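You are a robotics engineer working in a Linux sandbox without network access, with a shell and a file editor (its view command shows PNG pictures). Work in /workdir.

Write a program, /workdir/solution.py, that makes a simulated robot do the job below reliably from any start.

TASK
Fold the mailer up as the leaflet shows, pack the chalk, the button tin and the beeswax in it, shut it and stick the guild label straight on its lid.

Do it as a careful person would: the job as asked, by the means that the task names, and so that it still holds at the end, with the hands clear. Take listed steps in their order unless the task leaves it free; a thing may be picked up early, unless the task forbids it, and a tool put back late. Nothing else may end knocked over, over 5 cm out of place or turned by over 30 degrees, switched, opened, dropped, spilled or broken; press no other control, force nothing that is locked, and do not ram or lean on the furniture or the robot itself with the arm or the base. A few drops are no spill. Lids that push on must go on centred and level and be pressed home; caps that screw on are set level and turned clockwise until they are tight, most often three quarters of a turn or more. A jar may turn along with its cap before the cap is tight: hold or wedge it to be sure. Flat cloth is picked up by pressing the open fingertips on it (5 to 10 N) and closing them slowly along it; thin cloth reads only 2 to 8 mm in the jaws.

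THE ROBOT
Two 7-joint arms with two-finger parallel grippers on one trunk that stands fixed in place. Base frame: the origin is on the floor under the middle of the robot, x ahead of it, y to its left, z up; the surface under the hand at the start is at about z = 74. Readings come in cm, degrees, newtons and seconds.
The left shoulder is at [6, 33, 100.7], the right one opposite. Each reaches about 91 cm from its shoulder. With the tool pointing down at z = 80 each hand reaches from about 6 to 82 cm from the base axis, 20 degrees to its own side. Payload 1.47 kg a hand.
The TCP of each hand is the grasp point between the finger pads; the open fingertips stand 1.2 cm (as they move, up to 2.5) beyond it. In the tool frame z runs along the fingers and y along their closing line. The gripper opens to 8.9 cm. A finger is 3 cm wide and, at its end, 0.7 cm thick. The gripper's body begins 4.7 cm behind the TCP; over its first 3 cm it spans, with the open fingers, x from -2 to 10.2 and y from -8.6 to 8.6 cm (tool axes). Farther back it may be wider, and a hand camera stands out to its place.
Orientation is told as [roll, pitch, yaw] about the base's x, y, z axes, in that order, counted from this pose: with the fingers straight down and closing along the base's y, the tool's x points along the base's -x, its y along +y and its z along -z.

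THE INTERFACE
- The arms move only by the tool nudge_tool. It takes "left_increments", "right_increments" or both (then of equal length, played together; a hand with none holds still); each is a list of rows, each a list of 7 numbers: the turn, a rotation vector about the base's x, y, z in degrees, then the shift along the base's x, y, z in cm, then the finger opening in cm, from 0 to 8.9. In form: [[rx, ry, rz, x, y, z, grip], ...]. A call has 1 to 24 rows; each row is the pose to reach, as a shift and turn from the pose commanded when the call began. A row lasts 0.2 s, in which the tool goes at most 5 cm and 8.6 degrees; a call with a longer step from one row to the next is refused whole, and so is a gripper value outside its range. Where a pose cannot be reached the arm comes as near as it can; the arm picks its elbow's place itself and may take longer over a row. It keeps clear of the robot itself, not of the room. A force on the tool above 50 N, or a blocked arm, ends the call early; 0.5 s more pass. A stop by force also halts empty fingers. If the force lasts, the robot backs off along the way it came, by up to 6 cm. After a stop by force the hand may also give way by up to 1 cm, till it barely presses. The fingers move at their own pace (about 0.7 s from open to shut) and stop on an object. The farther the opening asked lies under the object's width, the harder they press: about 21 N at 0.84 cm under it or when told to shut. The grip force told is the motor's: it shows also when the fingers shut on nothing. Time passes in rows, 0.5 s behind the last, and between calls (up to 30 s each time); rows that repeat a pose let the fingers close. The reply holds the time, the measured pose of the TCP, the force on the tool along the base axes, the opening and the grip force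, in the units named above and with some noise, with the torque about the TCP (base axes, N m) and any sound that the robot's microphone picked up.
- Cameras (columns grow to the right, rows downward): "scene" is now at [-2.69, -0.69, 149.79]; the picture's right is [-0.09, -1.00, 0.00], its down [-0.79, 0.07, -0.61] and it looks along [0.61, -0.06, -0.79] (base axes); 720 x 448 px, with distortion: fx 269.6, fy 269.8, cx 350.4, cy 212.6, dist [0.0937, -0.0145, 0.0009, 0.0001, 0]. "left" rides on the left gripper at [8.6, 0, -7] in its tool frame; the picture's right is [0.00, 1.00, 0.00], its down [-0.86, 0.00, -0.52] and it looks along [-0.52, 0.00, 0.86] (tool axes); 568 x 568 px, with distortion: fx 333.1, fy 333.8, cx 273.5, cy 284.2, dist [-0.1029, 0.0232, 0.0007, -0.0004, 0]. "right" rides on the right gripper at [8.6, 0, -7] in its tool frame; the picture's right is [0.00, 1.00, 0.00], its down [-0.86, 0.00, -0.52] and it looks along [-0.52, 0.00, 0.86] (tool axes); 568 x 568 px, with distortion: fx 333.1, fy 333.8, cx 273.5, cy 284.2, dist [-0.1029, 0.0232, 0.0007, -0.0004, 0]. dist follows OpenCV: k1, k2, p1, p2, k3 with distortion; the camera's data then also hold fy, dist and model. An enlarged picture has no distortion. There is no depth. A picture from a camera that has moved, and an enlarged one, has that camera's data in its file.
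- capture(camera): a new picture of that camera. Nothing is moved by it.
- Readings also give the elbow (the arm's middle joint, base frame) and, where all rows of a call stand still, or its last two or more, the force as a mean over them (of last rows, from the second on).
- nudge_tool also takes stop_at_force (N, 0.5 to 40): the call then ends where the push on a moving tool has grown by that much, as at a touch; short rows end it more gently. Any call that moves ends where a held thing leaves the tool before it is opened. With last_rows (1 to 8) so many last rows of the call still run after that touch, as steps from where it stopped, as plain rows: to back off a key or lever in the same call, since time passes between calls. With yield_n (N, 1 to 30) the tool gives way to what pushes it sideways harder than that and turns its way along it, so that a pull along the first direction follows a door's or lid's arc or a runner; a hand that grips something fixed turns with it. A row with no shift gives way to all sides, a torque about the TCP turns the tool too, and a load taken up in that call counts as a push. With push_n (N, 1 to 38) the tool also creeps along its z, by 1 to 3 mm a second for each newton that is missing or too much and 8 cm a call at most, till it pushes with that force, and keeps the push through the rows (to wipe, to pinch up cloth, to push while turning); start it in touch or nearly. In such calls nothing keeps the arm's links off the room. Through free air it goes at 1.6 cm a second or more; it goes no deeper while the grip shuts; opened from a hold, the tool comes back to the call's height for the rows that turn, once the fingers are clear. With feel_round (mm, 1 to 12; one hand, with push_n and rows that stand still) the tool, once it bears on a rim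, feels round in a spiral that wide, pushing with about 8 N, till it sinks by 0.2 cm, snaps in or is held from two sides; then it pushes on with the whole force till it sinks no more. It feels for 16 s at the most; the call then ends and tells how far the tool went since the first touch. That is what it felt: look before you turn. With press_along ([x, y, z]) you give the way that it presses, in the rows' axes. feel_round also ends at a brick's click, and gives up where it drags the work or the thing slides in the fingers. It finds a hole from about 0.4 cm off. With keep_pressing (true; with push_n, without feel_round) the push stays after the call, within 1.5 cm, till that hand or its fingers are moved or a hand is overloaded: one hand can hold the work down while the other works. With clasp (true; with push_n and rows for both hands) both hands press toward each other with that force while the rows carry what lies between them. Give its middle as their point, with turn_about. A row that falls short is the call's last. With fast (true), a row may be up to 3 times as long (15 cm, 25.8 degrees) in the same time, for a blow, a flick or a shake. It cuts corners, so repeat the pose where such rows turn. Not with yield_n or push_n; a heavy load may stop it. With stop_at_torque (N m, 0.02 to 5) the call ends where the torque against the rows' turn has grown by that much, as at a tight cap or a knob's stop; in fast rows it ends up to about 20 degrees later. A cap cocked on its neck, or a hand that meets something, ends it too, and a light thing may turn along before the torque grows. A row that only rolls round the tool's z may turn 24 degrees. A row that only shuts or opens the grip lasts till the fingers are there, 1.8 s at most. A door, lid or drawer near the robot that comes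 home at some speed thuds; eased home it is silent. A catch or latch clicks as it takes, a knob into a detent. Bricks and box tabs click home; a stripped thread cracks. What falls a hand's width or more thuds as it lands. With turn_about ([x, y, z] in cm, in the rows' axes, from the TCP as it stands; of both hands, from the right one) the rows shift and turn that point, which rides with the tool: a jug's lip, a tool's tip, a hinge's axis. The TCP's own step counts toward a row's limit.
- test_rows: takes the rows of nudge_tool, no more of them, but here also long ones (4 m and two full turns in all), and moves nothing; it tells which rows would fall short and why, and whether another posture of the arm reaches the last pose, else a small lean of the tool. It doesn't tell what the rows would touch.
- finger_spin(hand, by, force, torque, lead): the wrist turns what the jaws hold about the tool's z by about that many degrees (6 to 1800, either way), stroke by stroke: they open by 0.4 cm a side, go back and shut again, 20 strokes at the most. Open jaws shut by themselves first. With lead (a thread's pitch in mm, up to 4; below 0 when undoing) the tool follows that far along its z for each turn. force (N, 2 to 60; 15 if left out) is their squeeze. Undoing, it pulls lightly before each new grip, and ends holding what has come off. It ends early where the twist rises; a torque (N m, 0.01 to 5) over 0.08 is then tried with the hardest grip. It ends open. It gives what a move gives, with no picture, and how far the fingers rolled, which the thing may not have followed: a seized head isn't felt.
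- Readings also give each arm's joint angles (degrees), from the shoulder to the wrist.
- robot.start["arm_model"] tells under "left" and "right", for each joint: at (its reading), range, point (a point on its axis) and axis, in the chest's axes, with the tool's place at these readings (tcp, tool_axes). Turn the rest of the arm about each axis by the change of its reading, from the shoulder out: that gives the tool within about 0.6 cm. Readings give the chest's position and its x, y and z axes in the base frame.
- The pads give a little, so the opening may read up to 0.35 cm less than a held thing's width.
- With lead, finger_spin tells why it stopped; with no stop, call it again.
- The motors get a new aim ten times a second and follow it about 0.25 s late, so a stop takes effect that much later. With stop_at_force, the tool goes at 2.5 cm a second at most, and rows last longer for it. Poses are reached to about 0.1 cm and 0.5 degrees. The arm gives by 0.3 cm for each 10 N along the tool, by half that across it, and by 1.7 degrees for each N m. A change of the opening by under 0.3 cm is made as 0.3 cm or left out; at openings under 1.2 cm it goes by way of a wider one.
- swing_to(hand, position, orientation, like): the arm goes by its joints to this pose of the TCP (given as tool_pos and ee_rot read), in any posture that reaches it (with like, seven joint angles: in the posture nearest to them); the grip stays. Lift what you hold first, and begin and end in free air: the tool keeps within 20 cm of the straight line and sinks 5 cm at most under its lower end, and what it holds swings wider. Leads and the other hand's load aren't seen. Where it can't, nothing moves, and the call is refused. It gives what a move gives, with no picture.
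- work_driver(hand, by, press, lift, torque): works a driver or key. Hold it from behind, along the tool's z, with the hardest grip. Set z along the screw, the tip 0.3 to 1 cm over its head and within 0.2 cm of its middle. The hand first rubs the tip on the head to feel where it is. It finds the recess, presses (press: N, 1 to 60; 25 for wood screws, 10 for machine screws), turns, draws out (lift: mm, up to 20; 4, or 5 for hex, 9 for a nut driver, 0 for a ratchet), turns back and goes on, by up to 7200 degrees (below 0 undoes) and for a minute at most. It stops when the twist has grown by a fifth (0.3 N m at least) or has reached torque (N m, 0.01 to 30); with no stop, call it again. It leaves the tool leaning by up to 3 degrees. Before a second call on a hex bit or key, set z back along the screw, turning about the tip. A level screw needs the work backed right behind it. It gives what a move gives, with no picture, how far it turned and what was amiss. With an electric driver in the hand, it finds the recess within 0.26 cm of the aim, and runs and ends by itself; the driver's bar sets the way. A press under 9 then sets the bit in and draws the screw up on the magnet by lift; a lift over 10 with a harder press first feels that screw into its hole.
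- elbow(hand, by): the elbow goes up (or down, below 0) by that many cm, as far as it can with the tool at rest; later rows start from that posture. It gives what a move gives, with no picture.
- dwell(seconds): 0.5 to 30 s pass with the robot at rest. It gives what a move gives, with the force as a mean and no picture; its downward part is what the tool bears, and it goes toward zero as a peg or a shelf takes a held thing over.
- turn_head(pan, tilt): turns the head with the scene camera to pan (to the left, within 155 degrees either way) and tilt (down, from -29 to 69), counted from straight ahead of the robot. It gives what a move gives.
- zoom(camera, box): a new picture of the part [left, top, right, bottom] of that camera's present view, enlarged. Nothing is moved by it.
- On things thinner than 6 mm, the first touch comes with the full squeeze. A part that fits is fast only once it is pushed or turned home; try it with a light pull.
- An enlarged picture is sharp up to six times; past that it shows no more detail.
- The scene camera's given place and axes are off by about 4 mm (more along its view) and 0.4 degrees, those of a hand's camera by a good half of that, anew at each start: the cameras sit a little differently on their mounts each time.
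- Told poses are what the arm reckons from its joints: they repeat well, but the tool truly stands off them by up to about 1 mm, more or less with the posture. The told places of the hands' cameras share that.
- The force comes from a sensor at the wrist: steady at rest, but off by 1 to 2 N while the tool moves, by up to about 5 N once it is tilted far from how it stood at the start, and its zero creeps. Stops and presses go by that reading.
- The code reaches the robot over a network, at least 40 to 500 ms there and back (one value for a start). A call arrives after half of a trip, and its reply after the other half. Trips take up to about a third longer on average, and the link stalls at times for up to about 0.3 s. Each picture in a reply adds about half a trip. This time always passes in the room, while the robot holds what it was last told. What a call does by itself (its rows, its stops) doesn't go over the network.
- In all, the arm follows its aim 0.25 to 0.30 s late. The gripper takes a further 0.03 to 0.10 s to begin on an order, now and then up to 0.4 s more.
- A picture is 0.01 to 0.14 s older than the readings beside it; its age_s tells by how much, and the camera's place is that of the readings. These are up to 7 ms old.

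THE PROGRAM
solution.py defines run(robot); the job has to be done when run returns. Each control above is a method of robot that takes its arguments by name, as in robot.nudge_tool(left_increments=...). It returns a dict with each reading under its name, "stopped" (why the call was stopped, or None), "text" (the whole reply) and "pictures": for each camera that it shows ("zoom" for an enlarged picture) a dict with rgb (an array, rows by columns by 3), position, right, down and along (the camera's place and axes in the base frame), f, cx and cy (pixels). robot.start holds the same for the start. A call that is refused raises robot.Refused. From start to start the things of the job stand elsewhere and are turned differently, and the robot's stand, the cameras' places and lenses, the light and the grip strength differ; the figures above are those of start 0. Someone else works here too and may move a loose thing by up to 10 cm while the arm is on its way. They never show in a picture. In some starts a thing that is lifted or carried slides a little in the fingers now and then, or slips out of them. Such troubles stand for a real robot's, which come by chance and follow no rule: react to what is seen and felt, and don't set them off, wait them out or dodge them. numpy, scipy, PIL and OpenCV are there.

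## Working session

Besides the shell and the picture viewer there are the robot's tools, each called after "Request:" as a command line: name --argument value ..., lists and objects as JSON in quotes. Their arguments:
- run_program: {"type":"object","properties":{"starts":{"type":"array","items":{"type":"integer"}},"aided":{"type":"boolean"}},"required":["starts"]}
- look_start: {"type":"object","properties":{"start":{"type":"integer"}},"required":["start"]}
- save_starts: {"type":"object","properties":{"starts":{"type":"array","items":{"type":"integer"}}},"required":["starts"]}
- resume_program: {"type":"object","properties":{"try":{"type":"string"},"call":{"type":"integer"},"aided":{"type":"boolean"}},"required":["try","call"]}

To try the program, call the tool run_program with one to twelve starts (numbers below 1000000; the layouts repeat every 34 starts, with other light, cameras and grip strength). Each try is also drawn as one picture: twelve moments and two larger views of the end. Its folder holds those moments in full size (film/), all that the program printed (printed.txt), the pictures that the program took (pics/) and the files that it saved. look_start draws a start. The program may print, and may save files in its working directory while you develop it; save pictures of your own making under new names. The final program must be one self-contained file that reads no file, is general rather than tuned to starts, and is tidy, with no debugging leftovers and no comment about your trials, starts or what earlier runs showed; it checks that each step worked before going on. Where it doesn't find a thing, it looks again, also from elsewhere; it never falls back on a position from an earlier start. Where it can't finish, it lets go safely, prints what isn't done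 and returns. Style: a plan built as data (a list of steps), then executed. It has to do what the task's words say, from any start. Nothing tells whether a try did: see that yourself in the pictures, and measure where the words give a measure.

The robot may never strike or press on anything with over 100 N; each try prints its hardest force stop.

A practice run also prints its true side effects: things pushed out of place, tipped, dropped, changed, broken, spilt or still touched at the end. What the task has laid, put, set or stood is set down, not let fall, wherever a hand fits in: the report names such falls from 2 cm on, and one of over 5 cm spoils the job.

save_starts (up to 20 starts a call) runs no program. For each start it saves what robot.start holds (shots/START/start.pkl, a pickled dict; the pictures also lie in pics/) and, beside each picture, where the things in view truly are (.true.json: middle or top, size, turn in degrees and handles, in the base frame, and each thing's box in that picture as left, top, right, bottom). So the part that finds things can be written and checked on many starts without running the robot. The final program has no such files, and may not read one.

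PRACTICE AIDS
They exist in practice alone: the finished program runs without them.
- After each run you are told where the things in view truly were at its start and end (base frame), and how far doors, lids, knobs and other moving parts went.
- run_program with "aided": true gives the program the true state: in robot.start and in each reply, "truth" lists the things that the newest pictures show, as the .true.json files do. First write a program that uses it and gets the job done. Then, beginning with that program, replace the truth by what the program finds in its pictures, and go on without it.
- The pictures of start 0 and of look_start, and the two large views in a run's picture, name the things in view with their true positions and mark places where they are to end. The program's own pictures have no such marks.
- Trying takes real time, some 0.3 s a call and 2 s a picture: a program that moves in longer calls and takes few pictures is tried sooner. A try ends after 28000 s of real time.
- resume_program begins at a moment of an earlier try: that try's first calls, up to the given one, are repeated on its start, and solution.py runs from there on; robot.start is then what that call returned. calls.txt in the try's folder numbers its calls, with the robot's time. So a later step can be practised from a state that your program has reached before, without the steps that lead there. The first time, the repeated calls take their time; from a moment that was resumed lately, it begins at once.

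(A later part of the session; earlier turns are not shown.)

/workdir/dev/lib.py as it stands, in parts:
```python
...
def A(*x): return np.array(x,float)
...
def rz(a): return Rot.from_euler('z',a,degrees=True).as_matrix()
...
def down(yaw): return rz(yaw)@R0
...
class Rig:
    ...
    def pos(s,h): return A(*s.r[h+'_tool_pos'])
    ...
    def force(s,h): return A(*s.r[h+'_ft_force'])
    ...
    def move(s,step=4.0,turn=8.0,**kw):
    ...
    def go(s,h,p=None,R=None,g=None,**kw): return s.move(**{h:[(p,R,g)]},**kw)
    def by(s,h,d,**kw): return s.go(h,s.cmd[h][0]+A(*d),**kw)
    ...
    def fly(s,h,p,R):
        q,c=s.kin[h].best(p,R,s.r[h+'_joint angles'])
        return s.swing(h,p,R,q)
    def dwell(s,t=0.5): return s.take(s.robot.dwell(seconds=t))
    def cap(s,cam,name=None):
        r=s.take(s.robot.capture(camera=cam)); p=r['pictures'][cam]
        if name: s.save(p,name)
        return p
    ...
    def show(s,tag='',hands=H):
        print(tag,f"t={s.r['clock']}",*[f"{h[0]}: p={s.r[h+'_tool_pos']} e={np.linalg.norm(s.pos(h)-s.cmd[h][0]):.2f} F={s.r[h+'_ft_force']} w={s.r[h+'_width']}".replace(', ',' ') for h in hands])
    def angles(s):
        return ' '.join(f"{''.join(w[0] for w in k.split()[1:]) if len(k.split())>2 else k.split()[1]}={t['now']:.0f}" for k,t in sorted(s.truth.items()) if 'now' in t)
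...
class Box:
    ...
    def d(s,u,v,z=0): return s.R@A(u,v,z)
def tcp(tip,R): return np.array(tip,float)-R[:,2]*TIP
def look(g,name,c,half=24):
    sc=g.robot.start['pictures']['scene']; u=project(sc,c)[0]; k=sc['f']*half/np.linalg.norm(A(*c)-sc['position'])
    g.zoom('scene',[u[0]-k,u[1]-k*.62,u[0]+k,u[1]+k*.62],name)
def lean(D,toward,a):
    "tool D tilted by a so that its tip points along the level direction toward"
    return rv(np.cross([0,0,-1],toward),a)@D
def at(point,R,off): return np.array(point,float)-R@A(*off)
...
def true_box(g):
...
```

View /tmp/s.png

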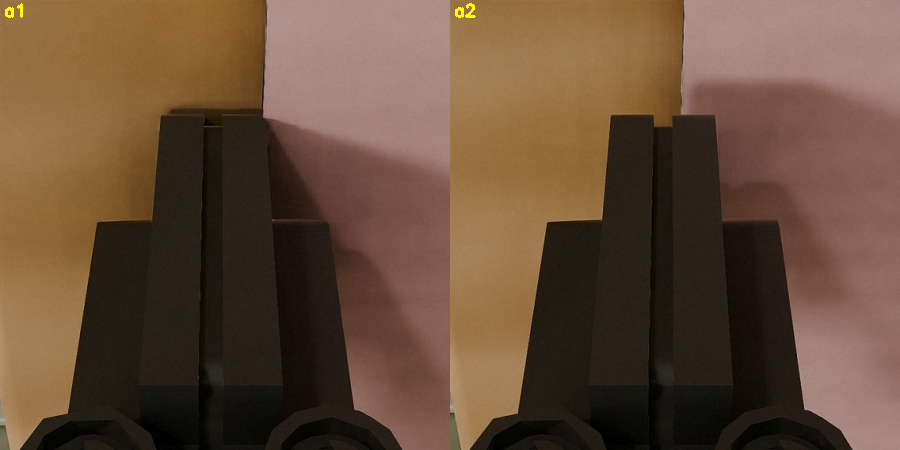

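```bash
cd /workdir
cat > dev/e2.py <<'E'
def run(robot):
    g=Rig(robot); B=Box((52.87,1.6),-90.4); D=down(B.yaw+90); L=down(B.yaw)
    RR=lean(down(B.yaw),B.d(-1,0),35); U=-2.8
    g.move(right=[(tcp(B(7,1,14),RR),RR,4),(tcp(B(6.5,1,1.6),RR),RR,4)])
    g.move(right=[(None,)]*6,push_n=8,press_along=[0,0,-1]); g.show('',['right'])
    g.by('right',[-9,0,0],step=.6,push_n=8,press_along=[0,0,-1]); g.show('',['right'])
    g.move(right=[(None,)]*3,push_n=15,keep_pressing=True,press_along=[0,0,-1])
    g.cap('scene'); B=true_box(g); print(B.c,B.yaw)
    if B.c[0]>45: return
    def P(v,z,t):
        R=lean(L,B.d(0,1),t); return (at(B(U,v,z),R,(0,.65,TIP)),R)
    g.fly('left',*P(-16,14,50)); print(g.r['left_joint angles'])
    def mv(tag,*w,step=1,pr=1):
        g.move(left=[P(*x) for x in w],step=step,turn=5)
        a=g.truth.get('mailer front wall',{}).get('now')
        if pr: print(tag,(B.R.T@g.force('left')).round(1),a)
        return a
    def arc(a,r,t,pre=0.):
        a=np.radians(a); return (-5.15-r*np.cos(a)-.14*np.sin(a)+pre,.14+r*np.sin(a)-.14*np.cos(a),t)
    mv('under',(-14,-1,60),(-12,-1.8,70),(-10.3,-1.8,70),step=2); look(g,'a0',B(0,-3,3),18)
    for a in (20,40,60,80,90,100,110,120,135,150):
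        w=[arc(b,5.2,70 if b<40 else 55) for b in range(max(-10,a-70),a+1,10)]+[arc(a,5.2,70 if a<40 else 55)]
        mv(a,*w); 
        if a in(90,135): look(g,f'b{a}',B(0,-3,3),18)
        mv('   rel',*w[::-1])
    look(g,'c',B(0,-3,3),18)
    for i in range(3): g.dwell(10); print(g.angles())
E
dev/mk dev/e2.py
```

```text
ok
```

Request:
run_program --starts '[2]' --aided true

```text
start 2: the program ran to its end; ended at 13 s after 5 calls; force stops 0; side effects: swap box is still touched; swap box front is still touched; picture: runs/013_start2/film.png
truly, at the start (base frame, cm): mailer middle [52.9, 1.6, 74.1], turned -90.0 degrees; chalk middle [74.9, 25.7, 74.8], turned -118.0 degrees; mailer inside top [53.3, 1.6, 74.3], turned -90.0 degrees; button tin middle [59.6, 41.2, 74.8], turned 105.0 degrees; beeswax middle [65.1, 22.5, 74.8], turned -157.0 degrees; guild label middle [55.4, -39.6, 81.6], turned -74.0 degrees; mailer right inner wall middle [52.7, -17.5, 74.1], turned to -0.0 degrees (shut 90.0, open 0.0); mailer right wall top middle [52.7, -14.2, 74.1], turned to -0.0 degrees (shut 90.0, open 0.0); mailer right outer wall middle [52.8, -10.8, 74.1], turned to -0.0 degrees (shut 90.0, open 0.0); mailer right back ear middle [60.8, -9.7, 74.1], turned to 0.0 degrees (shut 90.0, open 0.0); label feeder middle [60.5, -38.1, 77.7], turned -74.0 degrees; mailer right front ear middle [44.7, -9.6, 74.1], turned to -0.0 degrees (shut 90.0, open 0.0); mailer left inner wall middle [53.0, 20.7, 74.1], turned to -0.0 degrees (shut 90.0, open 0.0); mailer right lid wing middle [69.0, -9.0, 74.1], turned to 0.0 degrees (shut 90.0, open 0.0); mailer left wall top middle [53.0, 17.4, 74.1], turned to -0.0 degrees (shut 90.0, open 0.0);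 mailer left outer wall middle [53.0, 14.0, 74.1], turned to -0.0 degrees (shut 90.0, open 0.0)
truly, at the end (base frame, cm): mailer middle [49.3, 1.7, 74.1], turned -95.0 degrees; chalk middle [74.9, 25.7, 74.8], turned -118.0 degrees; mailer inside top [49.7, 1.7, 74.3], turned -95.0 degrees; button tin middle [59.6, 41.2, 74.8], turned 105.0 degrees; beeswax middle [65.1, 22.5, 74.8], turned -157.0 degrees; guild label middle [55.4, -39.6, 81.6], turned -74.0 degrees; mailer right outer wall middle [48.2, -10.7, 74.1], turned to 0.0 degrees (shut 90.0, open 0.0); mailer right front ear middle [40.3, -8.8, 74.2], turned to 0.0 degrees (shut 90.0, open 0.0); mailer front wall middle [41.2, 2.4, 74.2], turned to 0.0 degrees (shut 90.0, open 0.0); mailer right inner wall middle [47.7, -17.3, 74.2], turned to -0.0 degrees (shut 90.0, open 0.0); mailer right back ear middle [56.4, -10.2, 74.2], turned to 0.0 degrees (shut 90.0, open 0.0); mailer back wall middle [57.5, 1.0, 74.2], turned to -0.0 degrees (shut 90.0, open 0.0); mailer right lid wing middle [64.6, -10.1, 74.2], turned to 0.0 degrees (shut 90.0, open 0.0); mailer left front ear middle [42.2, 13.6, 74.2], turned to 0.0 degrees (shut 90.0, open 0.0); mailer left outer wall middle [50.4, 14.1, 74.2], turned to 0.0 degrees (shut 90.0, open 0.0); mailer lid middle [65.5, 0.3, 74.2], turned to 0.0 degrees (shut 90.0, open 0.0)
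truly, parts that move: mailer right inner wall turns from 90 (shut) to 0 (open) degrees: -0 at the start, -0 to -0 on the way, -0 at the end; mailer right wall top turns from 90 (shut) to 0 (open) degrees: -0 at the start, -0 to -0 on the way, -0 at the end; mailer right outer wall turns from 90 (shut) to 0 (open) degrees: -0 at the start, -0 to -0 on the way, 0 at the end; mailer right back ear turns from 90 (shut) to 0 (open) degrees: 0 at the start, 0 to 0 on the way, 0 at the end; mailer right front ear turns from 90 (shut) to 0 (open) degrees: -0 at the start, -0 to -0 on the way, 0 at the end; mailer left inner wall turns from 90 (shut) to 0 (open) degrees: -0 at the start, -0 to -0 on the way, -0 at the end; mailer right lid wing turns from 90 (shut) to 0 (open) degrees: 0 at the start, 0 to 0 on the way, 0 at the end; mailer left wall top turns from 90 (shut) to 0 (open) degrees: -0 at the start, -0 to -0 on the way, -0 at the end
 t=6.4 r: p=[53.86 -6.28 77.1] e=0.00 F=[-2.5 -2.5 8.5] w=4.03
 t=10.4 r: p=[45.21 -6.32 77.07] e=0.00 F=[3.5 -0.1 7.4] w=4.03
[49.3  1.7 74. ] -94.57392125990086
```

```bash
cd /workdir; dev/sheet 2 500 '[abc]*'
```

```text
Traceback (most recent call last):
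  File "/workdir/dev/sheet", line 10, in <module>
    sheet(names,'/tmp/s.png',cols,w); print(d,len(names))
    ~~~~~^^^^^^^^^^^^^^^^^^^^^^^^^^^
  File "/workdir/dev/util.py", line 26, in sheet
    cv2.imwrite(out,np.vstack(rows))
                    ~~~~~~~~~^^^^^^
ValueError: need at least one array to concatenate
```

View /tmp/s.png

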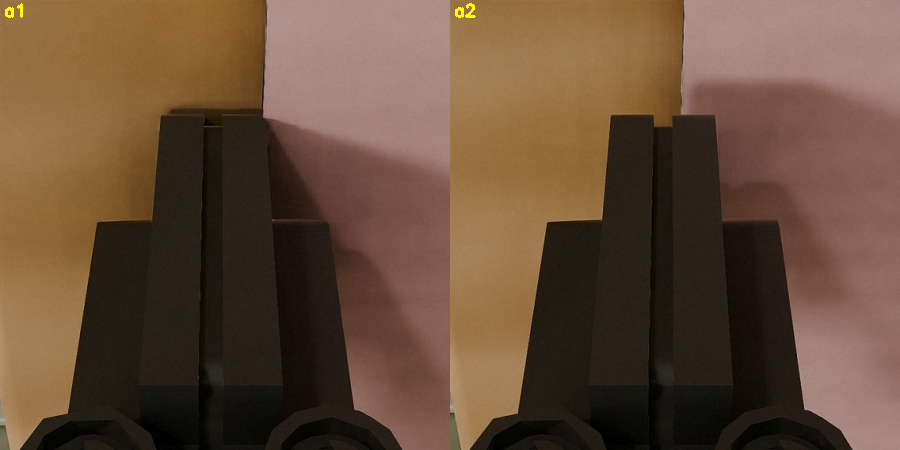

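```bash
cd /workdir; cat > dev/e3.py <<'E'
def run(robot):
    g=Rig(robot); B=Box((52.87,1.6),-90.4); D=down(B.yaw+90); L=down(B.yaw)
    def rep(t): B=true_box(g); print(t,B.c[:2],round(B.yaw,1),g.pos('right'),g.force('right'))
    for w,f in ((8.9,4),(8.9,12),(0,6)):
        B=true_box(g)
        g.move(right=[(B(0,4,6),D,w),(B(0,4,3.2 if w==0 else 2),D,w)])
        g.move(right=[(None,)]*6,push_n=f); rep((w,f))
        g.by('right',[-4,0,0],step=.5,push_n=f); rep('  pulled')
        g.go('right',R=rz(-20)@D,turn=3,push_n=f); rep('  turned')
        g.go('right',R=D,turn=3,push_n=f)
        g.by('right',[4,0,0],step=2,push_n=f); rep('  back')
        g.by('right',[0,0,3])
E
dev/mk dev/e3.py
```

```text
ok
```

Request:
run_program --starts '[2]' --aided true

```text
start 2: the program ran to its end; ended at 43 s after 21 calls; force stops 0; side effects: none; picture: runs/014_start2/film.png
truly, at the start (base frame, cm): mailer middle [52.9, 1.6, 74.1], turned -90.0 degrees; chalk middle [74.9, 25.7, 74.8], turned -118.0 degrees; mailer inside top [53.3, 1.6, 74.3], turned -90.0 degrees; button tin middle [59.6, 41.2, 74.8], turned 105.0 degrees; beeswax middle [65.1, 22.5, 74.8], turned -157.0 degrees; guild label middle [55.4, -39.6, 81.6], turned -74.0 degrees; mailer right inner wall middle [52.7, -17.5, 74.1], turned to -0.0 degrees (shut 90.0, open 0.0); mailer right wall top middle [52.7, -14.2, 74.1], turned to -0.0 degrees (shut 90.0, open 0.0); mailer right outer wall middle [52.8, -10.8, 74.1], turned to -0.0 degrees (shut 90.0, open 0.0); mailer right back ear middle [60.8, -9.7, 74.1], turned to 0.0 degrees (shut 90.0, open 0.0); label feeder middle [60.5, -38.1, 77.7], turned -74.0 degrees; mailer right front ear middle [44.7, -9.6, 74.1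], turned to -0.0 degrees (shut 90.0, open 0.0); mailer left inner wall middle [53.0, 20.7, 74.1], turned to -0.0 degrees (shut 90.0, open 0.0); mailer right lid wing middle [69.0, -9.0, 74.1], turned to 0.0 degrees (shut 90.0, open 0.0); mailer left wall top middle [53.0, 17.4, 74.1], turned to -0.0 degrees (shut 90.0, open 0.0); mailer left outer wall middle [53.0, 14.0, 74.1], turned to -0.0 degrees (shut 90.0, open 0.0)
truly, at the end (base frame, cm): mailer middle [50.5, 2.3, 74.2], turned -91.0 degrees; chalk middle [74.9, 25.7, 74.8], turned -118.0 degrees; mailer inside top [50.9, 2.3, 74.3], turned -91.0 degrees; button tin middle [59.6, 41.2, 74.8], turned 105.0 degrees; beeswax middle [65.1, 22.5, 74.8], turned -157.0 degrees; guild label middle [55.4, -39.6, 81.6], turned -74.0 degrees; mailer back wall middle [58.7, 2.1, 74.1], turned to 0.0 degrees (shut 90.0, open 0.0); mailer right back ear middle [58.3, -9.1, 74.2], turned to 0.8 degrees (shut 90.0, open 0.0); mailer lid middle [66.7, 1.9, 74.2], turned to 0.0 degrees (shut 90.0, open 0.0); mailer left back ear middle [58.8, 13.3, 74.2], turned to 1.0 degrees (shut 90.0, open 0.0); mailer front wall middle [42.3, 2.5, 74.2], turned to 0.2 degrees (shut 90.0, open 0.0); mailer right outer wall middle [50.2, -10.1, 74.2], turned to 0.1 degrees (shut 90.0, open 0.0); mailer left outer wall middle [50.7, 14.7, 74.2], turned to 0.0 degrees (shut 90.0, open 0.0); mailer right lid wing middle [66.5, -8.5, 74.2], turned to 0.3 degrees (shut 90.0, open 0.0); mailer left lid wing middle [66.9, 12.3, 74.2], turned to 0.1 degrees (shut 90.0, open 0.0); mailer right wall top middle [50.1, -13.5, 74.2], turned to -0.1 degrees (shut 90.0, open 0.0)
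truly, parts that move: mailer right inner wall turns from 90 (shut) to 0 (open) degrees: -0 at the start, -0 to -0 on the way, -0 at the end; mailer right wall top turns from 90 (shut) to 0 (open) degrees: -0 at the start, -0.1 to -0 on the way, -0.1 at the end; mailer right outer wall turns from 90 (shut) to 0 (open) degrees: -0 at the start, -0 to 0.1 on the way, 0.1 at the end; mailer right back ear turns from 90 (shut) to 0 (open) degrees: 0 at the start, 0 to 0.8 on the way, 0.8 at the end; mailer right front ear turns from 90 (shut) to 0 (open) degrees: -0 at the start, -0 to 0.4 on the way, 0.4 at the end; mailer left inner wall turns from 90 (shut) to 0 (open) degrees: -0 at the start, -0 to -0 on the way, -0 at the end; mailer right lid wing turns from 90 (shut) to 0 (open) degrees: 0 at the start, 0 to 0.3 on the way, 0.3 at the end; mailer left wall top turns from 90 (shut) to 0 (open) degrees: -0 at the start, -0 to -0 on the way, -0 at the end
(8.9, 4) [52.9  1.6] -90.5 [56.92  1.63 75.51] [-1.5 -1.6  5.5]
  pulled [50.   1.6] -90.0 [52.93  1.62 75.51] [ 2.3 -0.2  4.9]
  turned [50.   1.6] -90.0 [52.8   1.66 75.5 ] [0.5 1.1 3.4]
  back [51.6  1.7] -90.0 [56.78  1.59 75.52] [-2.  -0.5  4.4]
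(8.9, 12) [51.7  1.8] -90.0 [55.76  1.77 75.51] [-2.3 -2.9 11.1]
  pulled [48.3  1.9] -90.0 [52.18  1.81 75.23] [ 3.8 -0.7 10.3]
  turned [48.2  1.9] -90.5 [51.87  1.98 75.02] [ 1.   0.2 10.7]
  back [50.9  2. ] -91.1 [55.57  2.03 74.8 ] [-2.5  1.6  4.3]
   >> stopped in row 1 (right hand): the held thing left the tool; the commanded 
(0, 6) [51.  2.] -91.5 [55.06  1.96 76.71] [-1.7 -2.1  6.8]
  pulled [49.   2.2] -91.5 [51.14  1.95 76.73] [ 2.7 -1.   5.8]
  turned [49.   2.2] -91.5 [51.03  2.02 76.71] [ 0.2 -0.7  6.5]
  back [50.5  2.3] -91.1 [54.91  1.97 76.73] [-2.4 -0.8  5.8]
```

```bash
cd /workdir
python3 - <<'E'
s=open('/workdir/dev/e2.py').read()
a=s.index("    g.move(right=[(tcp(B(7,1,14)"); b=s.index("    g.cap('scene')")
s=s[:a]+"""    g.move(left=[(tcp(B(-18,7.5,8),D),D,0),(tcp(B(-18,7.5,.5),D),D,0),(tcp(B(-18,7.5,0),D),D,0)],right=[(tcp(B(18,7.5,8),D),D,0),(tcp(B(18,7.5,.5),D),D,0),(tcp(B(18,7.5,0),D),D,0)])
    g.move(left=[(tcp(B(-18,-2.5,0),D),D,0),(tcp(B(-18,-2.,0),D),D,0),(tcp(B(-18,-2.,12),D),D,0)],right=[(tcp(B(18,-2.5,0),D),D,0),(tcp(B(18,-2.,0),D),D,0),(tcp(B(18,-2.,12),D),D,0)],step=1.2)
    B=true_box(g); print(B.c,B.yaw)
    g.move(right=[(tcp(B(7,1,14),RR),RR,4),(tcp(B(6.5,1,1.6),RR),RR,4)])
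    g.move(right=[(None,)]*6,push_n=15,keep_pressing=True,press_along=[0,0,-1])
"""+s[b:]
open('/workdir/dev/e2.py','w').write(s)
E
dev/mk dev/e2.py
```

```text
ok
```

Request:
run_program --starts '[2]' --aided true

```text
start 2: the program crashed; ended at 23 s after 7 calls; force stops 0; side effects: swap box is still touched; picture: runs/015_start2/film.png
truly, at the start (base frame, cm): mailer middle [52.9, 1.6, 74.1], turned -90.0 degrees; chalk middle [74.9, 25.7, 74.8], turned -118.0 degrees; mailer inside top [53.3, 1.6, 74.3], turned -90.0 degrees; button tin middle [59.6, 41.2, 74.8], turned 105.0 degrees; beeswax middle [65.1, 22.5, 74.8], turned -157.0 degrees; guild label middle [55.4, -39.6, 81.6], turned -74.0 degrees; mailer right inner wall middle [52.7, -17.5, 74.1], turned to -0.0 degrees (shut 90.0, open 0.0); mailer right wall top middle [52.7, -14.2, 74.1], turned to -0.0 degrees (shut 90.0, open 0.0); mailer right outer wall middle [52.8, -10.8, 74.1], turned to -0.0 degrees (shut 90.0, open 0.0); mailer right back ear middle [60.8, -9.7, 74.1], turned to 0.0 degrees (shut 90.0, open 0.0); label feeder middle [60.5, -38.1, 77.7], turned -74.0 degrees; mailer right front ear middle [44.7, -9.6, 74.1], turned to -0.0 degrees (shut 90.0, open 0.0); mailer left inner wall middle [53.0, 20.7, 74.1], turned to -0.0 degrees (shut 90.0, open 0.0); mailer right lid wing middle [69.0, -9.0, 74.1], turned to 0.0 degrees (shut 90.0, open 0.0); mailer left wall top middle [53.0, 17.4, 74.1], turned to -0.0 degrees (shut 90.0, open 0.0); mailer left outer wall middle [53.0, 14.0, 74.1], turned to -0.0 degrees (shut 90.0, open 0.0)
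truly, at the end (base frame, cm): mailer middle [44.3, 1.7, 74.1], turned -90.0 degrees; chalk middle [74.9, 25.7, 74.8], turned -118.0 degrees; mailer inside top [44.7, 1.7, 74.3], turned -90.0 degrees; button tin middle [59.6, 41.2, 74.8], turned 105.0 degrees; beeswax middle [65.1, 22.5, 74.8], turned -157.0 degrees; guild label middle [55.4, -39.6, 81.6], turned -74.0 degrees; mailer right outer wall middle [44.2, -10.7, 74.1], turned to 0.0 degrees (shut 90.0, open 0.0); mailer right back ear middle [52.3, -9.6, 74.2], turned to 0.0 degrees (shut 90.0, open 0.0); mailer right wall top middle [44.2, -14.1, 74.2], turned to -0.0 degrees (shut 90.0, open 0.0); mailer front wall middle [36.1, 1.7, 74.1], turned to 0.0 degrees (shut 90.0, open 0.0); mailer right front ear middle [36.2, -9.5, 74.2], turned to 0.0 degrees (shut 90.0, open 0.0); mailer back wall middle [52.5, 1.6, 74.1], turned to 0.0 degrees (shut 90.0, open 0.0); mailer right inner wall middle [44.2, -17.4, 74.2], turned to 0.0 degrees (shut 90.0, open 0.0); mailer left front ear middle [36.3, 13.0, 74.2], turned to 0.0 degrees (shut 90.0, open 0.0); mailer right lid wing middle [60.5, -8.9, 74.2], turned to 0.0 degrees (shut 90.0, open 0.0); mailer lid middle [60.5, 1.6, 74.2], turned to -0.0 degrees (shut 90.0, open 0.0)
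truly, parts that move: mailer right inner wall turns from 90 (shut) to 0 (open) degrees: -0 at the start, -0 to -0 on the way, 0 at the end; mailer right wall top turns from 90 (shut) to 0 (open) degrees: -0 at the start, -0 to -0 on the way, -0 at the end; mailer right outer wall turns from 90 (shut) to 0 (open) degrees: -0 at the start, -0 to -0 on the way, 0 at the end; mailer right back ear turns from 90 (shut) to 0 (open) degrees: 0 at the start, 0 to 0 on the way, 0 at the end; mailer right front ear turns from 90 (shut) to 0 (open) degrees: -0 at the start, -0 to -0 on the way, 0 at the end; mailer left inner wall turns from 90 (shut) to 0 (open) degrees: -0 at the start, -0 to 0.1 on the way, 0.1 at the end; mailer right lid wing turns from 90 (shut) to 0 (open) degrees: 0 at the start, 0 to 0 on the way, 0 at the end; mailer left wall top turns from 90 (shut) to 0 (open) degrees: -0 at the start, -0.1 to -0 on the way, -0.1 at the end
[44.3  1.6 74. ] -90.5
[44.3  1.7 74. ] -90.5
[45.3, 18.4, 51.9, 146.0, 104.4, -68.0, 67.4]
   >>  left hand out of reach, approached as far as the arm can: row 9 (row 9: the arm would meet the robot's body; short by 0.8 cm and 3.0 degrees)
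Traceback (most recent call last):
  File "solution.py", line 167, in run
    mv('under',(-14,-1,60),(-12,-1.8,70),(-10.3,-1.8,70),step=2); look(g,'a0',B(0,-3,3),18)
    ~~^^^^^^^^^^^^^^^^^^^^^^^^^^^^^^^^^^^^^^^^^^^^^^^^^^^^^^^^^^
  File "solution.py", line 161, in mv
    g.move(left=[P(*x) for x in w],step=step,turn=5)
    ~~~~~~^^^^^^^^^^^^^^^^^^^^^^^^^^^^^^^^^^^^^^^^^^
  File "solution.py", line 63, in move
    if short: raise RuntimeError('short '+str([s.r[h+'_joint angles'] for h in H]))
              ^^^^^^^^^^^^^^^^^^^^^^^^^^^^^^^^^^^^^^^^^^^^^^^^^^^^^^^^^^^^^^^^^^^^^
RuntimeError: short [[73.1, 57.0, 18.5, 139.3, 80.4, -79.1, 103.1], [-42.7, 44.5, 61.2, 139.6, -20.1, 10.0, -62.4]]
```

```bash
cd /workdir
python3 - <<'E'
s=open('/workdir/dev/e2.py').read()
s=s.replace("g.fly('left',*P(-16,14,50)); print(g.r['left_joint angles'])","g.fly('left',tcp(B(-15,-13,18),L),L); g.move(left=[P(-14,6,45)]); print(g.r['left_joint angles'])")
s=s.replace("mv('under',(-14,-1,60),(-12,-1.8,70),(-10.3,-1.8,70),step=2)","mv('under',(-14,-1,45),(-12,-2.8,45),(-10.,-2.8,45),step=2)")
s=s.replace("w=[arc(b,5.2,70 if b<40 else 55) for b in range(max(-10,a-70),a+1,10)]+[arc(a,5.2,70 if a<40 else 55)]","w=[arc(b,4.8,45) for b in range(max(-30,a-60),a+1,10)]+[arc(a,4.8,45)]").replace("for a in (20,40,60,","for a in (0,20,40,60,")
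open('/workdir/dev/e2.py','w').write(s)
E
dev/mk dev/e2.py
```

```text
ok
```

Request:
run_program --starts '[2]' --aided true

```text
start 2: the program crashed; ended at 26 s after 8 calls; force stops 0; side effects: swap box is still touched; picture: runs/016_start2/film.png
truly, at the start (base frame, cm): mailer middle [52.9, 1.6, 74.1], turned -90.0 degrees; chalk middle [74.9, 25.7, 74.8], turned -118.0 degrees; mailer inside top [53.3, 1.6, 74.3], turned -90.0 degrees; button tin middle [59.6, 41.2, 74.8], turned 105.0 degrees; beeswax middle [65.1, 22.5, 74.8], turned -157.0 degrees; guild label middle [55.4, -39.6, 81.6], turned -74.0 degrees; mailer right inner wall middle [52.7, -17.5, 74.1], turned to -0.0 degrees (shut 90.0, open 0.0); mailer right wall top middle [52.7, -14.2, 74.1], turned to -0.0 degrees (shut 90.0, open 0.0); mailer right outer wall middle [52.8, -10.8, 74.1], turned to -0.0 degrees (shut 90.0, open 0.0); mailer right back ear middle [60.8, -9.7, 74.1], turned to 0.0 degrees (shut 90.0, open 0.0); label feeder middle [60.5, -38.1, 77.7], turned -74.0 degrees; mailer right front ear middle [44.7, -9.6, 74.1], turned to -0.0 degrees (shut 90.0, open 0.0); mailer left inner wall middle [53.0, 20.7, 74.1], turned to -0.0 degrees (shut 90.0, open 0.0); mailer right lid wing middle [69.0, -9.0, 74.1], turned to 0.0 degrees (shut 90.0, open 0.0); mailer left wall top middle [53.0, 17.4, 74.1], turned to -0.0 degrees (shut 90.0, open 0.0); mailer left outer wall middle [53.0, 14.0, 74.1], turned to -0.0 degrees (shut 90.0, open 0.0)
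truly, at the end (base frame, cm): mailer middle [44.3, 1.7, 74.1], turned -90.0 degrees; chalk middle [74.9, 25.7, 74.8], turned -118.0 degrees; mailer inside top [44.7, 1.7, 74.3], turned -90.0 degrees; button tin middle [59.6, 41.2, 74.8], turned 105.0 degrees; beeswax middle [65.1, 22.5, 74.8], turned -157.0 degrees; guild label middle [55.4, -39.6, 81.6], turned -74.0 degrees; mailer right outer wall middle [44.2, -10.7, 74.2], turned to 0.0 degrees (shut 90.0, open 0.0); mailer front wall middle [36.1, 1.8, 74.1], turned to 0.0 degrees (shut 90.0, open 0.0); mailer right back ear middle [52.2, -9.6, 74.2], turned to 0.0 degrees (shut 90.0, open 0.0); mailer right wall top middle [44.1, -14.1, 74.2], turned to -0.0 degrees (shut 90.0, open 0.0); mailer right front ear middle [36.1, -9.5, 74.2], turned to 0.0 degrees (shut 90.0, open 0.0); mailer left front ear middle [36.3, 13.0, 74.2], turned to 0.0 degrees (shut 90.0, open 0.0); mailer back wall middle [52.5, 1.7, 74.1], turned to 0.0 degrees (shut 90.0, open 0.0); mailer right inner wall middle [44.1, -17.4, 74.2], turned to 0.1 degrees (shut 90.0, open 0.0); mailer right lid wing middle [60.4, -8.8, 74.2], turned to 0.0 degrees (shut 90.0, open 0.0); mailer lid middle [60.5, 1.6, 74.2], turned to -0.0 degrees (shut 90.0, open 0.0)
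truly, parts that move: mailer right inner wall turns from 90 (shut) to 0 (open) degrees: -0 at the start, -0 to 0.1 on the way, 0.1 at the end; mailer right wall top turns from 90 (shut) to 0 (open) degrees: -0 at the start, -0 to -0 on the way, -0 at the end; mailer right outer wall turns from 90 (shut) to 0 (open) degrees: -0 at the start, -0 to -0 on the way, 0 at the end; mailer right back ear turns from 90 (shut) to 0 (open) degrees: 0 at the start, 0 to 0 on the way, 0 at the end; mailer right front ear turns from 90 (shut) to 0 (open) degrees: -0 at the start, -0 to -0 on the way, 0 at the end; mailer left inner wall turns from 90 (shut) to 0 (open) degrees: -0 at the start, -0 to 0.1 on the way, 0.1 at the end; mailer right lid wing turns from 90 (shut) to 0 (open) degrees: 0 at the start, 0 to 0 on the way, 0 at the end; mailer left wall top turns from 90 (shut) to 0 (open) degrees: -0 at the start, -0.1 to -0 on the way, -0.1 at the end
[44.2  1.7 74. ] -90.5
[44.2  1.7 74. ] -90.5
[-10.3, -45.2, 93.7, 165.8, 0.3, 6.8, 176.0]
   >>  left hand out of reach, approached as far as the arm can: row 6 (row 6: the arm would meet the robot's body; short by 0.7 cm and 0.0 degrees)
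Traceback (most recent call last):
  File "solution.py", line 167, in run
    mv('under',(-14,-1,45),(-12,-2.8,45),(-10.,-2.8,45),step=2); look(g,'a0',B(0,-3,3),18)
    ~~^^^^^^^^^^^^^^^^^^^^^^^^^^^^^^^^^^^^^^^^^^^^^^^^^^^^^^^^^
  File "solution.py", line 161, in mv
    g.move(left=[P(*x) for x in w],step=step,turn=5)
    ~~~~~~^^^^^^^^^^^^^^^^^^^^^^^^^^^^^^^^^^^^^^^^^^
  File "solution.py", line 63, in move
    if short: raise RuntimeError('short '+str([s.r[h+'_joint angles'] for h in H]))
              ^^^^^^^^^^^^^^^^^^^^^^^^^^^^^^^^^^^^^^^^^^^^^^^^^^^^^^^^^^^^^^^^^^^^^
RuntimeError: short [[-35.8, -53.8, 123.0, 160.4, 12.3, -9.2, 176.3], [-42.6, 44.5, 61.2, 139.6, -20.4, 10.0, -62.0]]
```

```bash
cd /workdir; python3 - <<'E'
s=open('/workdir/dev/e2.py').read()
s=s.replace("g.move(left=[P(-14,6,45)])","g.move(left=[P(-13,4,25)])")
a=s.index("    mv('under'")
s=s[:a]+"""    def cam(a,d,t):
        a=np.radians(a); e=A(-5.15-6.1*np.cos(a)-.14*np.sin(a),.14+6.1*np.sin(a)-.14*np.cos(a)); T=np.radians(t)
        e=e+d*A(np.sin(T),-np.cos(T))-.62*A(np.cos(T),np.sin(T)); return (*e,t)
    mv('under',(-13,-2,25),cam(-8,3.2,25),step=2); look(g,'a0',B(0,-3,3),18)
    mv(10,cam(0,3,25),cam(10,2.6,25)); mv(20,cam(20,2.3,25)); mv(30,cam(30,2,25));  mv(40,cam(40,1.8,25));  mv(50,cam(50,1.8,25)); mv(60,cam(60,1.8,25))
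    look(g,'a1',B(0,-3,3),18)
    mv('rel',cam(50,1.8,25),cam(40,2,25),cam(30,2,25),cam(20,2.3,25),cam(10,2.6,25))
    for a in (80,90,100,110,120,135,150):
        w=[cam(b,2,25) for b in (30,40,50)]+[arc(b,4.8,np.interp(b,[60,110],[28,55])) for b in [*range(60,a,10),a]]
        mv(a,*w); 
        if a in(90,135): look(g,f'b{a}',B(0,-3,3),18)
        mv('   rel',*w[::-1])
    look(g,'c',B(0,-3,3),18)
    for i in range(3): g.dwell(10); print(g.angles())
"""
open('/workdir/dev/e2.py','w').write(s)
E
dev/mk dev/e2.py
```

```text
ok
```

Request:
run_program --starts '[2]' --aided true

```text
start 2: the program ran to its end; ended at 135 s after 37 calls; force stops 0; side effects: swap box is still touched; picture: runs/017_start2/film.png
truly, at the start (base frame, cm): mailer middle [52.9, 1.6, 74.1], turned -90.0 degrees; chalk middle [74.9, 25.7, 74.8], turned -118.0 degrees; mailer inside top [53.3, 1.6, 74.3], turned -90.0 degrees; button tin middle [59.6, 41.2, 74.8], turned 105.0 degrees; beeswax middle [65.1, 22.5, 74.8], turned -157.0 degrees; guild label middle [55.4, -39.6, 81.6], turned -74.0 degrees; mailer right inner wall middle [52.7, -17.5, 74.1], turned to -0.0 degrees (shut 90.0, open 0.0); mailer right wall top middle [52.7, -14.2, 74.1], turned to -0.0 degrees (shut 90.0, open 0.0); mailer right outer wall middle [52.8, -10.8, 74.1], turned to -0.0 degrees (shut 90.0, open 0.0); mailer right back ear middle [60.8, -9.7, 74.1], turned to 0.0 degrees (shut 90.0, open 0.0); label feeder middle [60.5, -38.1, 77.7], turned -74.0 degrees; mailer right front ear middle [44.7, -9.6, 74.1], turned to -0.0 degrees (shut 90.0, open 0.0); mailer left inner wall middle [53.0, 20.7, 74.1], turned to -0.0 degrees (shut 90.0, open 0.0); mailer right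 lid wing middle [69.0, -9.0, 74.1], turned to 0.0 degrees (shut 90.0, open 0.0); mailer left wall top middle [53.0, 17.4, 74.1], turned to -0.0 degrees (shut 90.0, open 0.0); mailer left outer wall middle [53.0, 14.0, 74.1], turned to -0.0 degrees (shut 90.0, open 0.0)
truly, at the end (base frame, cm): mailer middle [47.2, 1.4, 74.1], turned -106.0 degrees; chalk middle [74.9, 25.7, 74.8], turned -118.0 degrees; mailer inside top [47.6, 1.2, 74.3], turned -106.0 degrees; button tin middle [59.6, 41.2, 74.8], turned 105.0 degrees; beeswax middle [65.1, 22.5, 74.8], turned -157.0 degrees; guild label middle [55.4, -39.6, 81.6], turned -74.0 degrees; mailer right outer wall middle [43.9, -10.6, 74.2], turned to 0.5 degrees (shut 90.0, open 0.0); mailer right front ear middle [37.7, -7.6, 76.6], turned to -1.0 degrees (shut 90.0, open 0.0); mailer front wall middle [40.7, 3.2, 76.7], turned to 56.7 degrees (shut 90.0, open 0.0); mailer right wall top middle [43.0, -13.8, 74.2], turned to -0.1 degrees (shut 90.0, open 0.0); mailer right back ear middle [51.9, -11.7, 74.2], turned to 1.2 degrees (shut 90.0, open 0.0); mailer back wall middle [55.1, -0.9, 74.1], turned to 0.0 degrees (shut 90.0, open 0.0); mailer right inner wall middle [42.1, -17.0, 74.2], turned to 0.0 degrees (shut 90.0, open 0.0); mailer left front ear middle [43.8, 14.0, 76.6], turned to 0.0 degrees (shut 90.0, open 0.0); mailer right lid wing middle [60.1, -13.1, 74.2], turned to 1.2 degrees (shut 90.0, open 0.0); mailer lid middle [62.9, -3.0, 74.2], turned to -0.0 degrees (shut 90.0, open 0.0)
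truly, parts that move: mailer right inner wall turns from 90 (shut) to 0 (open) degrees: -0 at the start, -0 to 0.1 on the way, 0 at the end; mailer right wall top turns from 90 (shut) to 0 (open) degrees: -0 at the start, -0.1 to -0 on the way, -0.1 at the end; mailer right outer wall turns from 90 (shut) to 0 (open) degrees: -0 at the start, -0 to 5.4 on the way, 0.5 at the end; mailer right back ear turns from 90 (shut) to 0 (open) degrees: 0 at the start, 0 to 5 on the way, 1.2 at the end; mailer right front ear turns from 90 (shut) to 0 (open) degrees: -0 at the start, -8.6 to 3.6 on the way, -1 at the end; mailer left inner wall turns from 90 (shut) to 0 (open) degrees: -0 at the start, -0 to -0 on the way, 0 at the end; mailer right lid wing turns from 90 (shut) to 0 (open) degrees: 0 at the start, 0 to 3.1 on the way, 1.2 at the end; mailer left wall top turns from 90 (shut) to 0 (open) degrees: -0 at the start, -0.1 to -0 on the way, -0.1 at the end
[44.2  1.6 74. ] -90.0
[44.3  1.7 74. ] -90.5
[-19.1, -16.1, 77.2, 159.7, -26.7, 12.1, 174.6]
under [ 0.   0.  -0.1] 0.0
10 [-0.7 -2.  -1.9] 7.7
20 [-1.2 -2.7 -2.4] 12.3
30 [-1.7 -3.5 -3.1] 17.8
40 [-0.9 -3.1 -2.8] 28.8
50 [-2.1 -3.8 -1.8] 40.7
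60 [-0.8 -2.9 -2.5] 52.2
rel [-0.2  0.1 -0.1] 24.9
80 [ 0.  -2.5 -2.6] 72.8
   rel [ 0.1  0.  -0.1] 35.7
90 [ 1.5 -3.1 -0.4] 80.2
   rel [-0.   0.1  0.1] 41.9
100 [ 0.1 -3.4  1.5] 86.4
   rel [0.  0.  0.2] 45.3
110 [-0.6 -4.7  2. ] 93.1
   rel [ 0.4  0.  -0.1] 38.1
120 [-1.3 -4.4  2.7] 94.8
   rel [-0.   0.1 -0.1] 51.6
135 [-2.5 -6.3  5. ] 99.7
   rel [0.1 0.  0. ] 55.2
150 [-2.3 -7.5  5.9] 101.1
   rel [ 0.2 -0.1 -0.2] 56.7
bw=0 fw=57 lfe=0 lid=-0 rbe=1 rfe=-1 riw=0 rlw=1 row=0 rwt=-0
bw=0 fw=57 lfe=0 lid=-0 rbe=1 rfe=-1 riw=0 rlw=1 row=0 rwt=-0
bw=0 fw=57 lfe=0 lid=-0 rbe=1 rfe=-1 riw=0 rlw=1 row=0 rwt=-0
```

```bash
cd /workdir; dev/sheet 3 450 '[abc]*'
```

```text
/workdir/runs/017_start2 5
```

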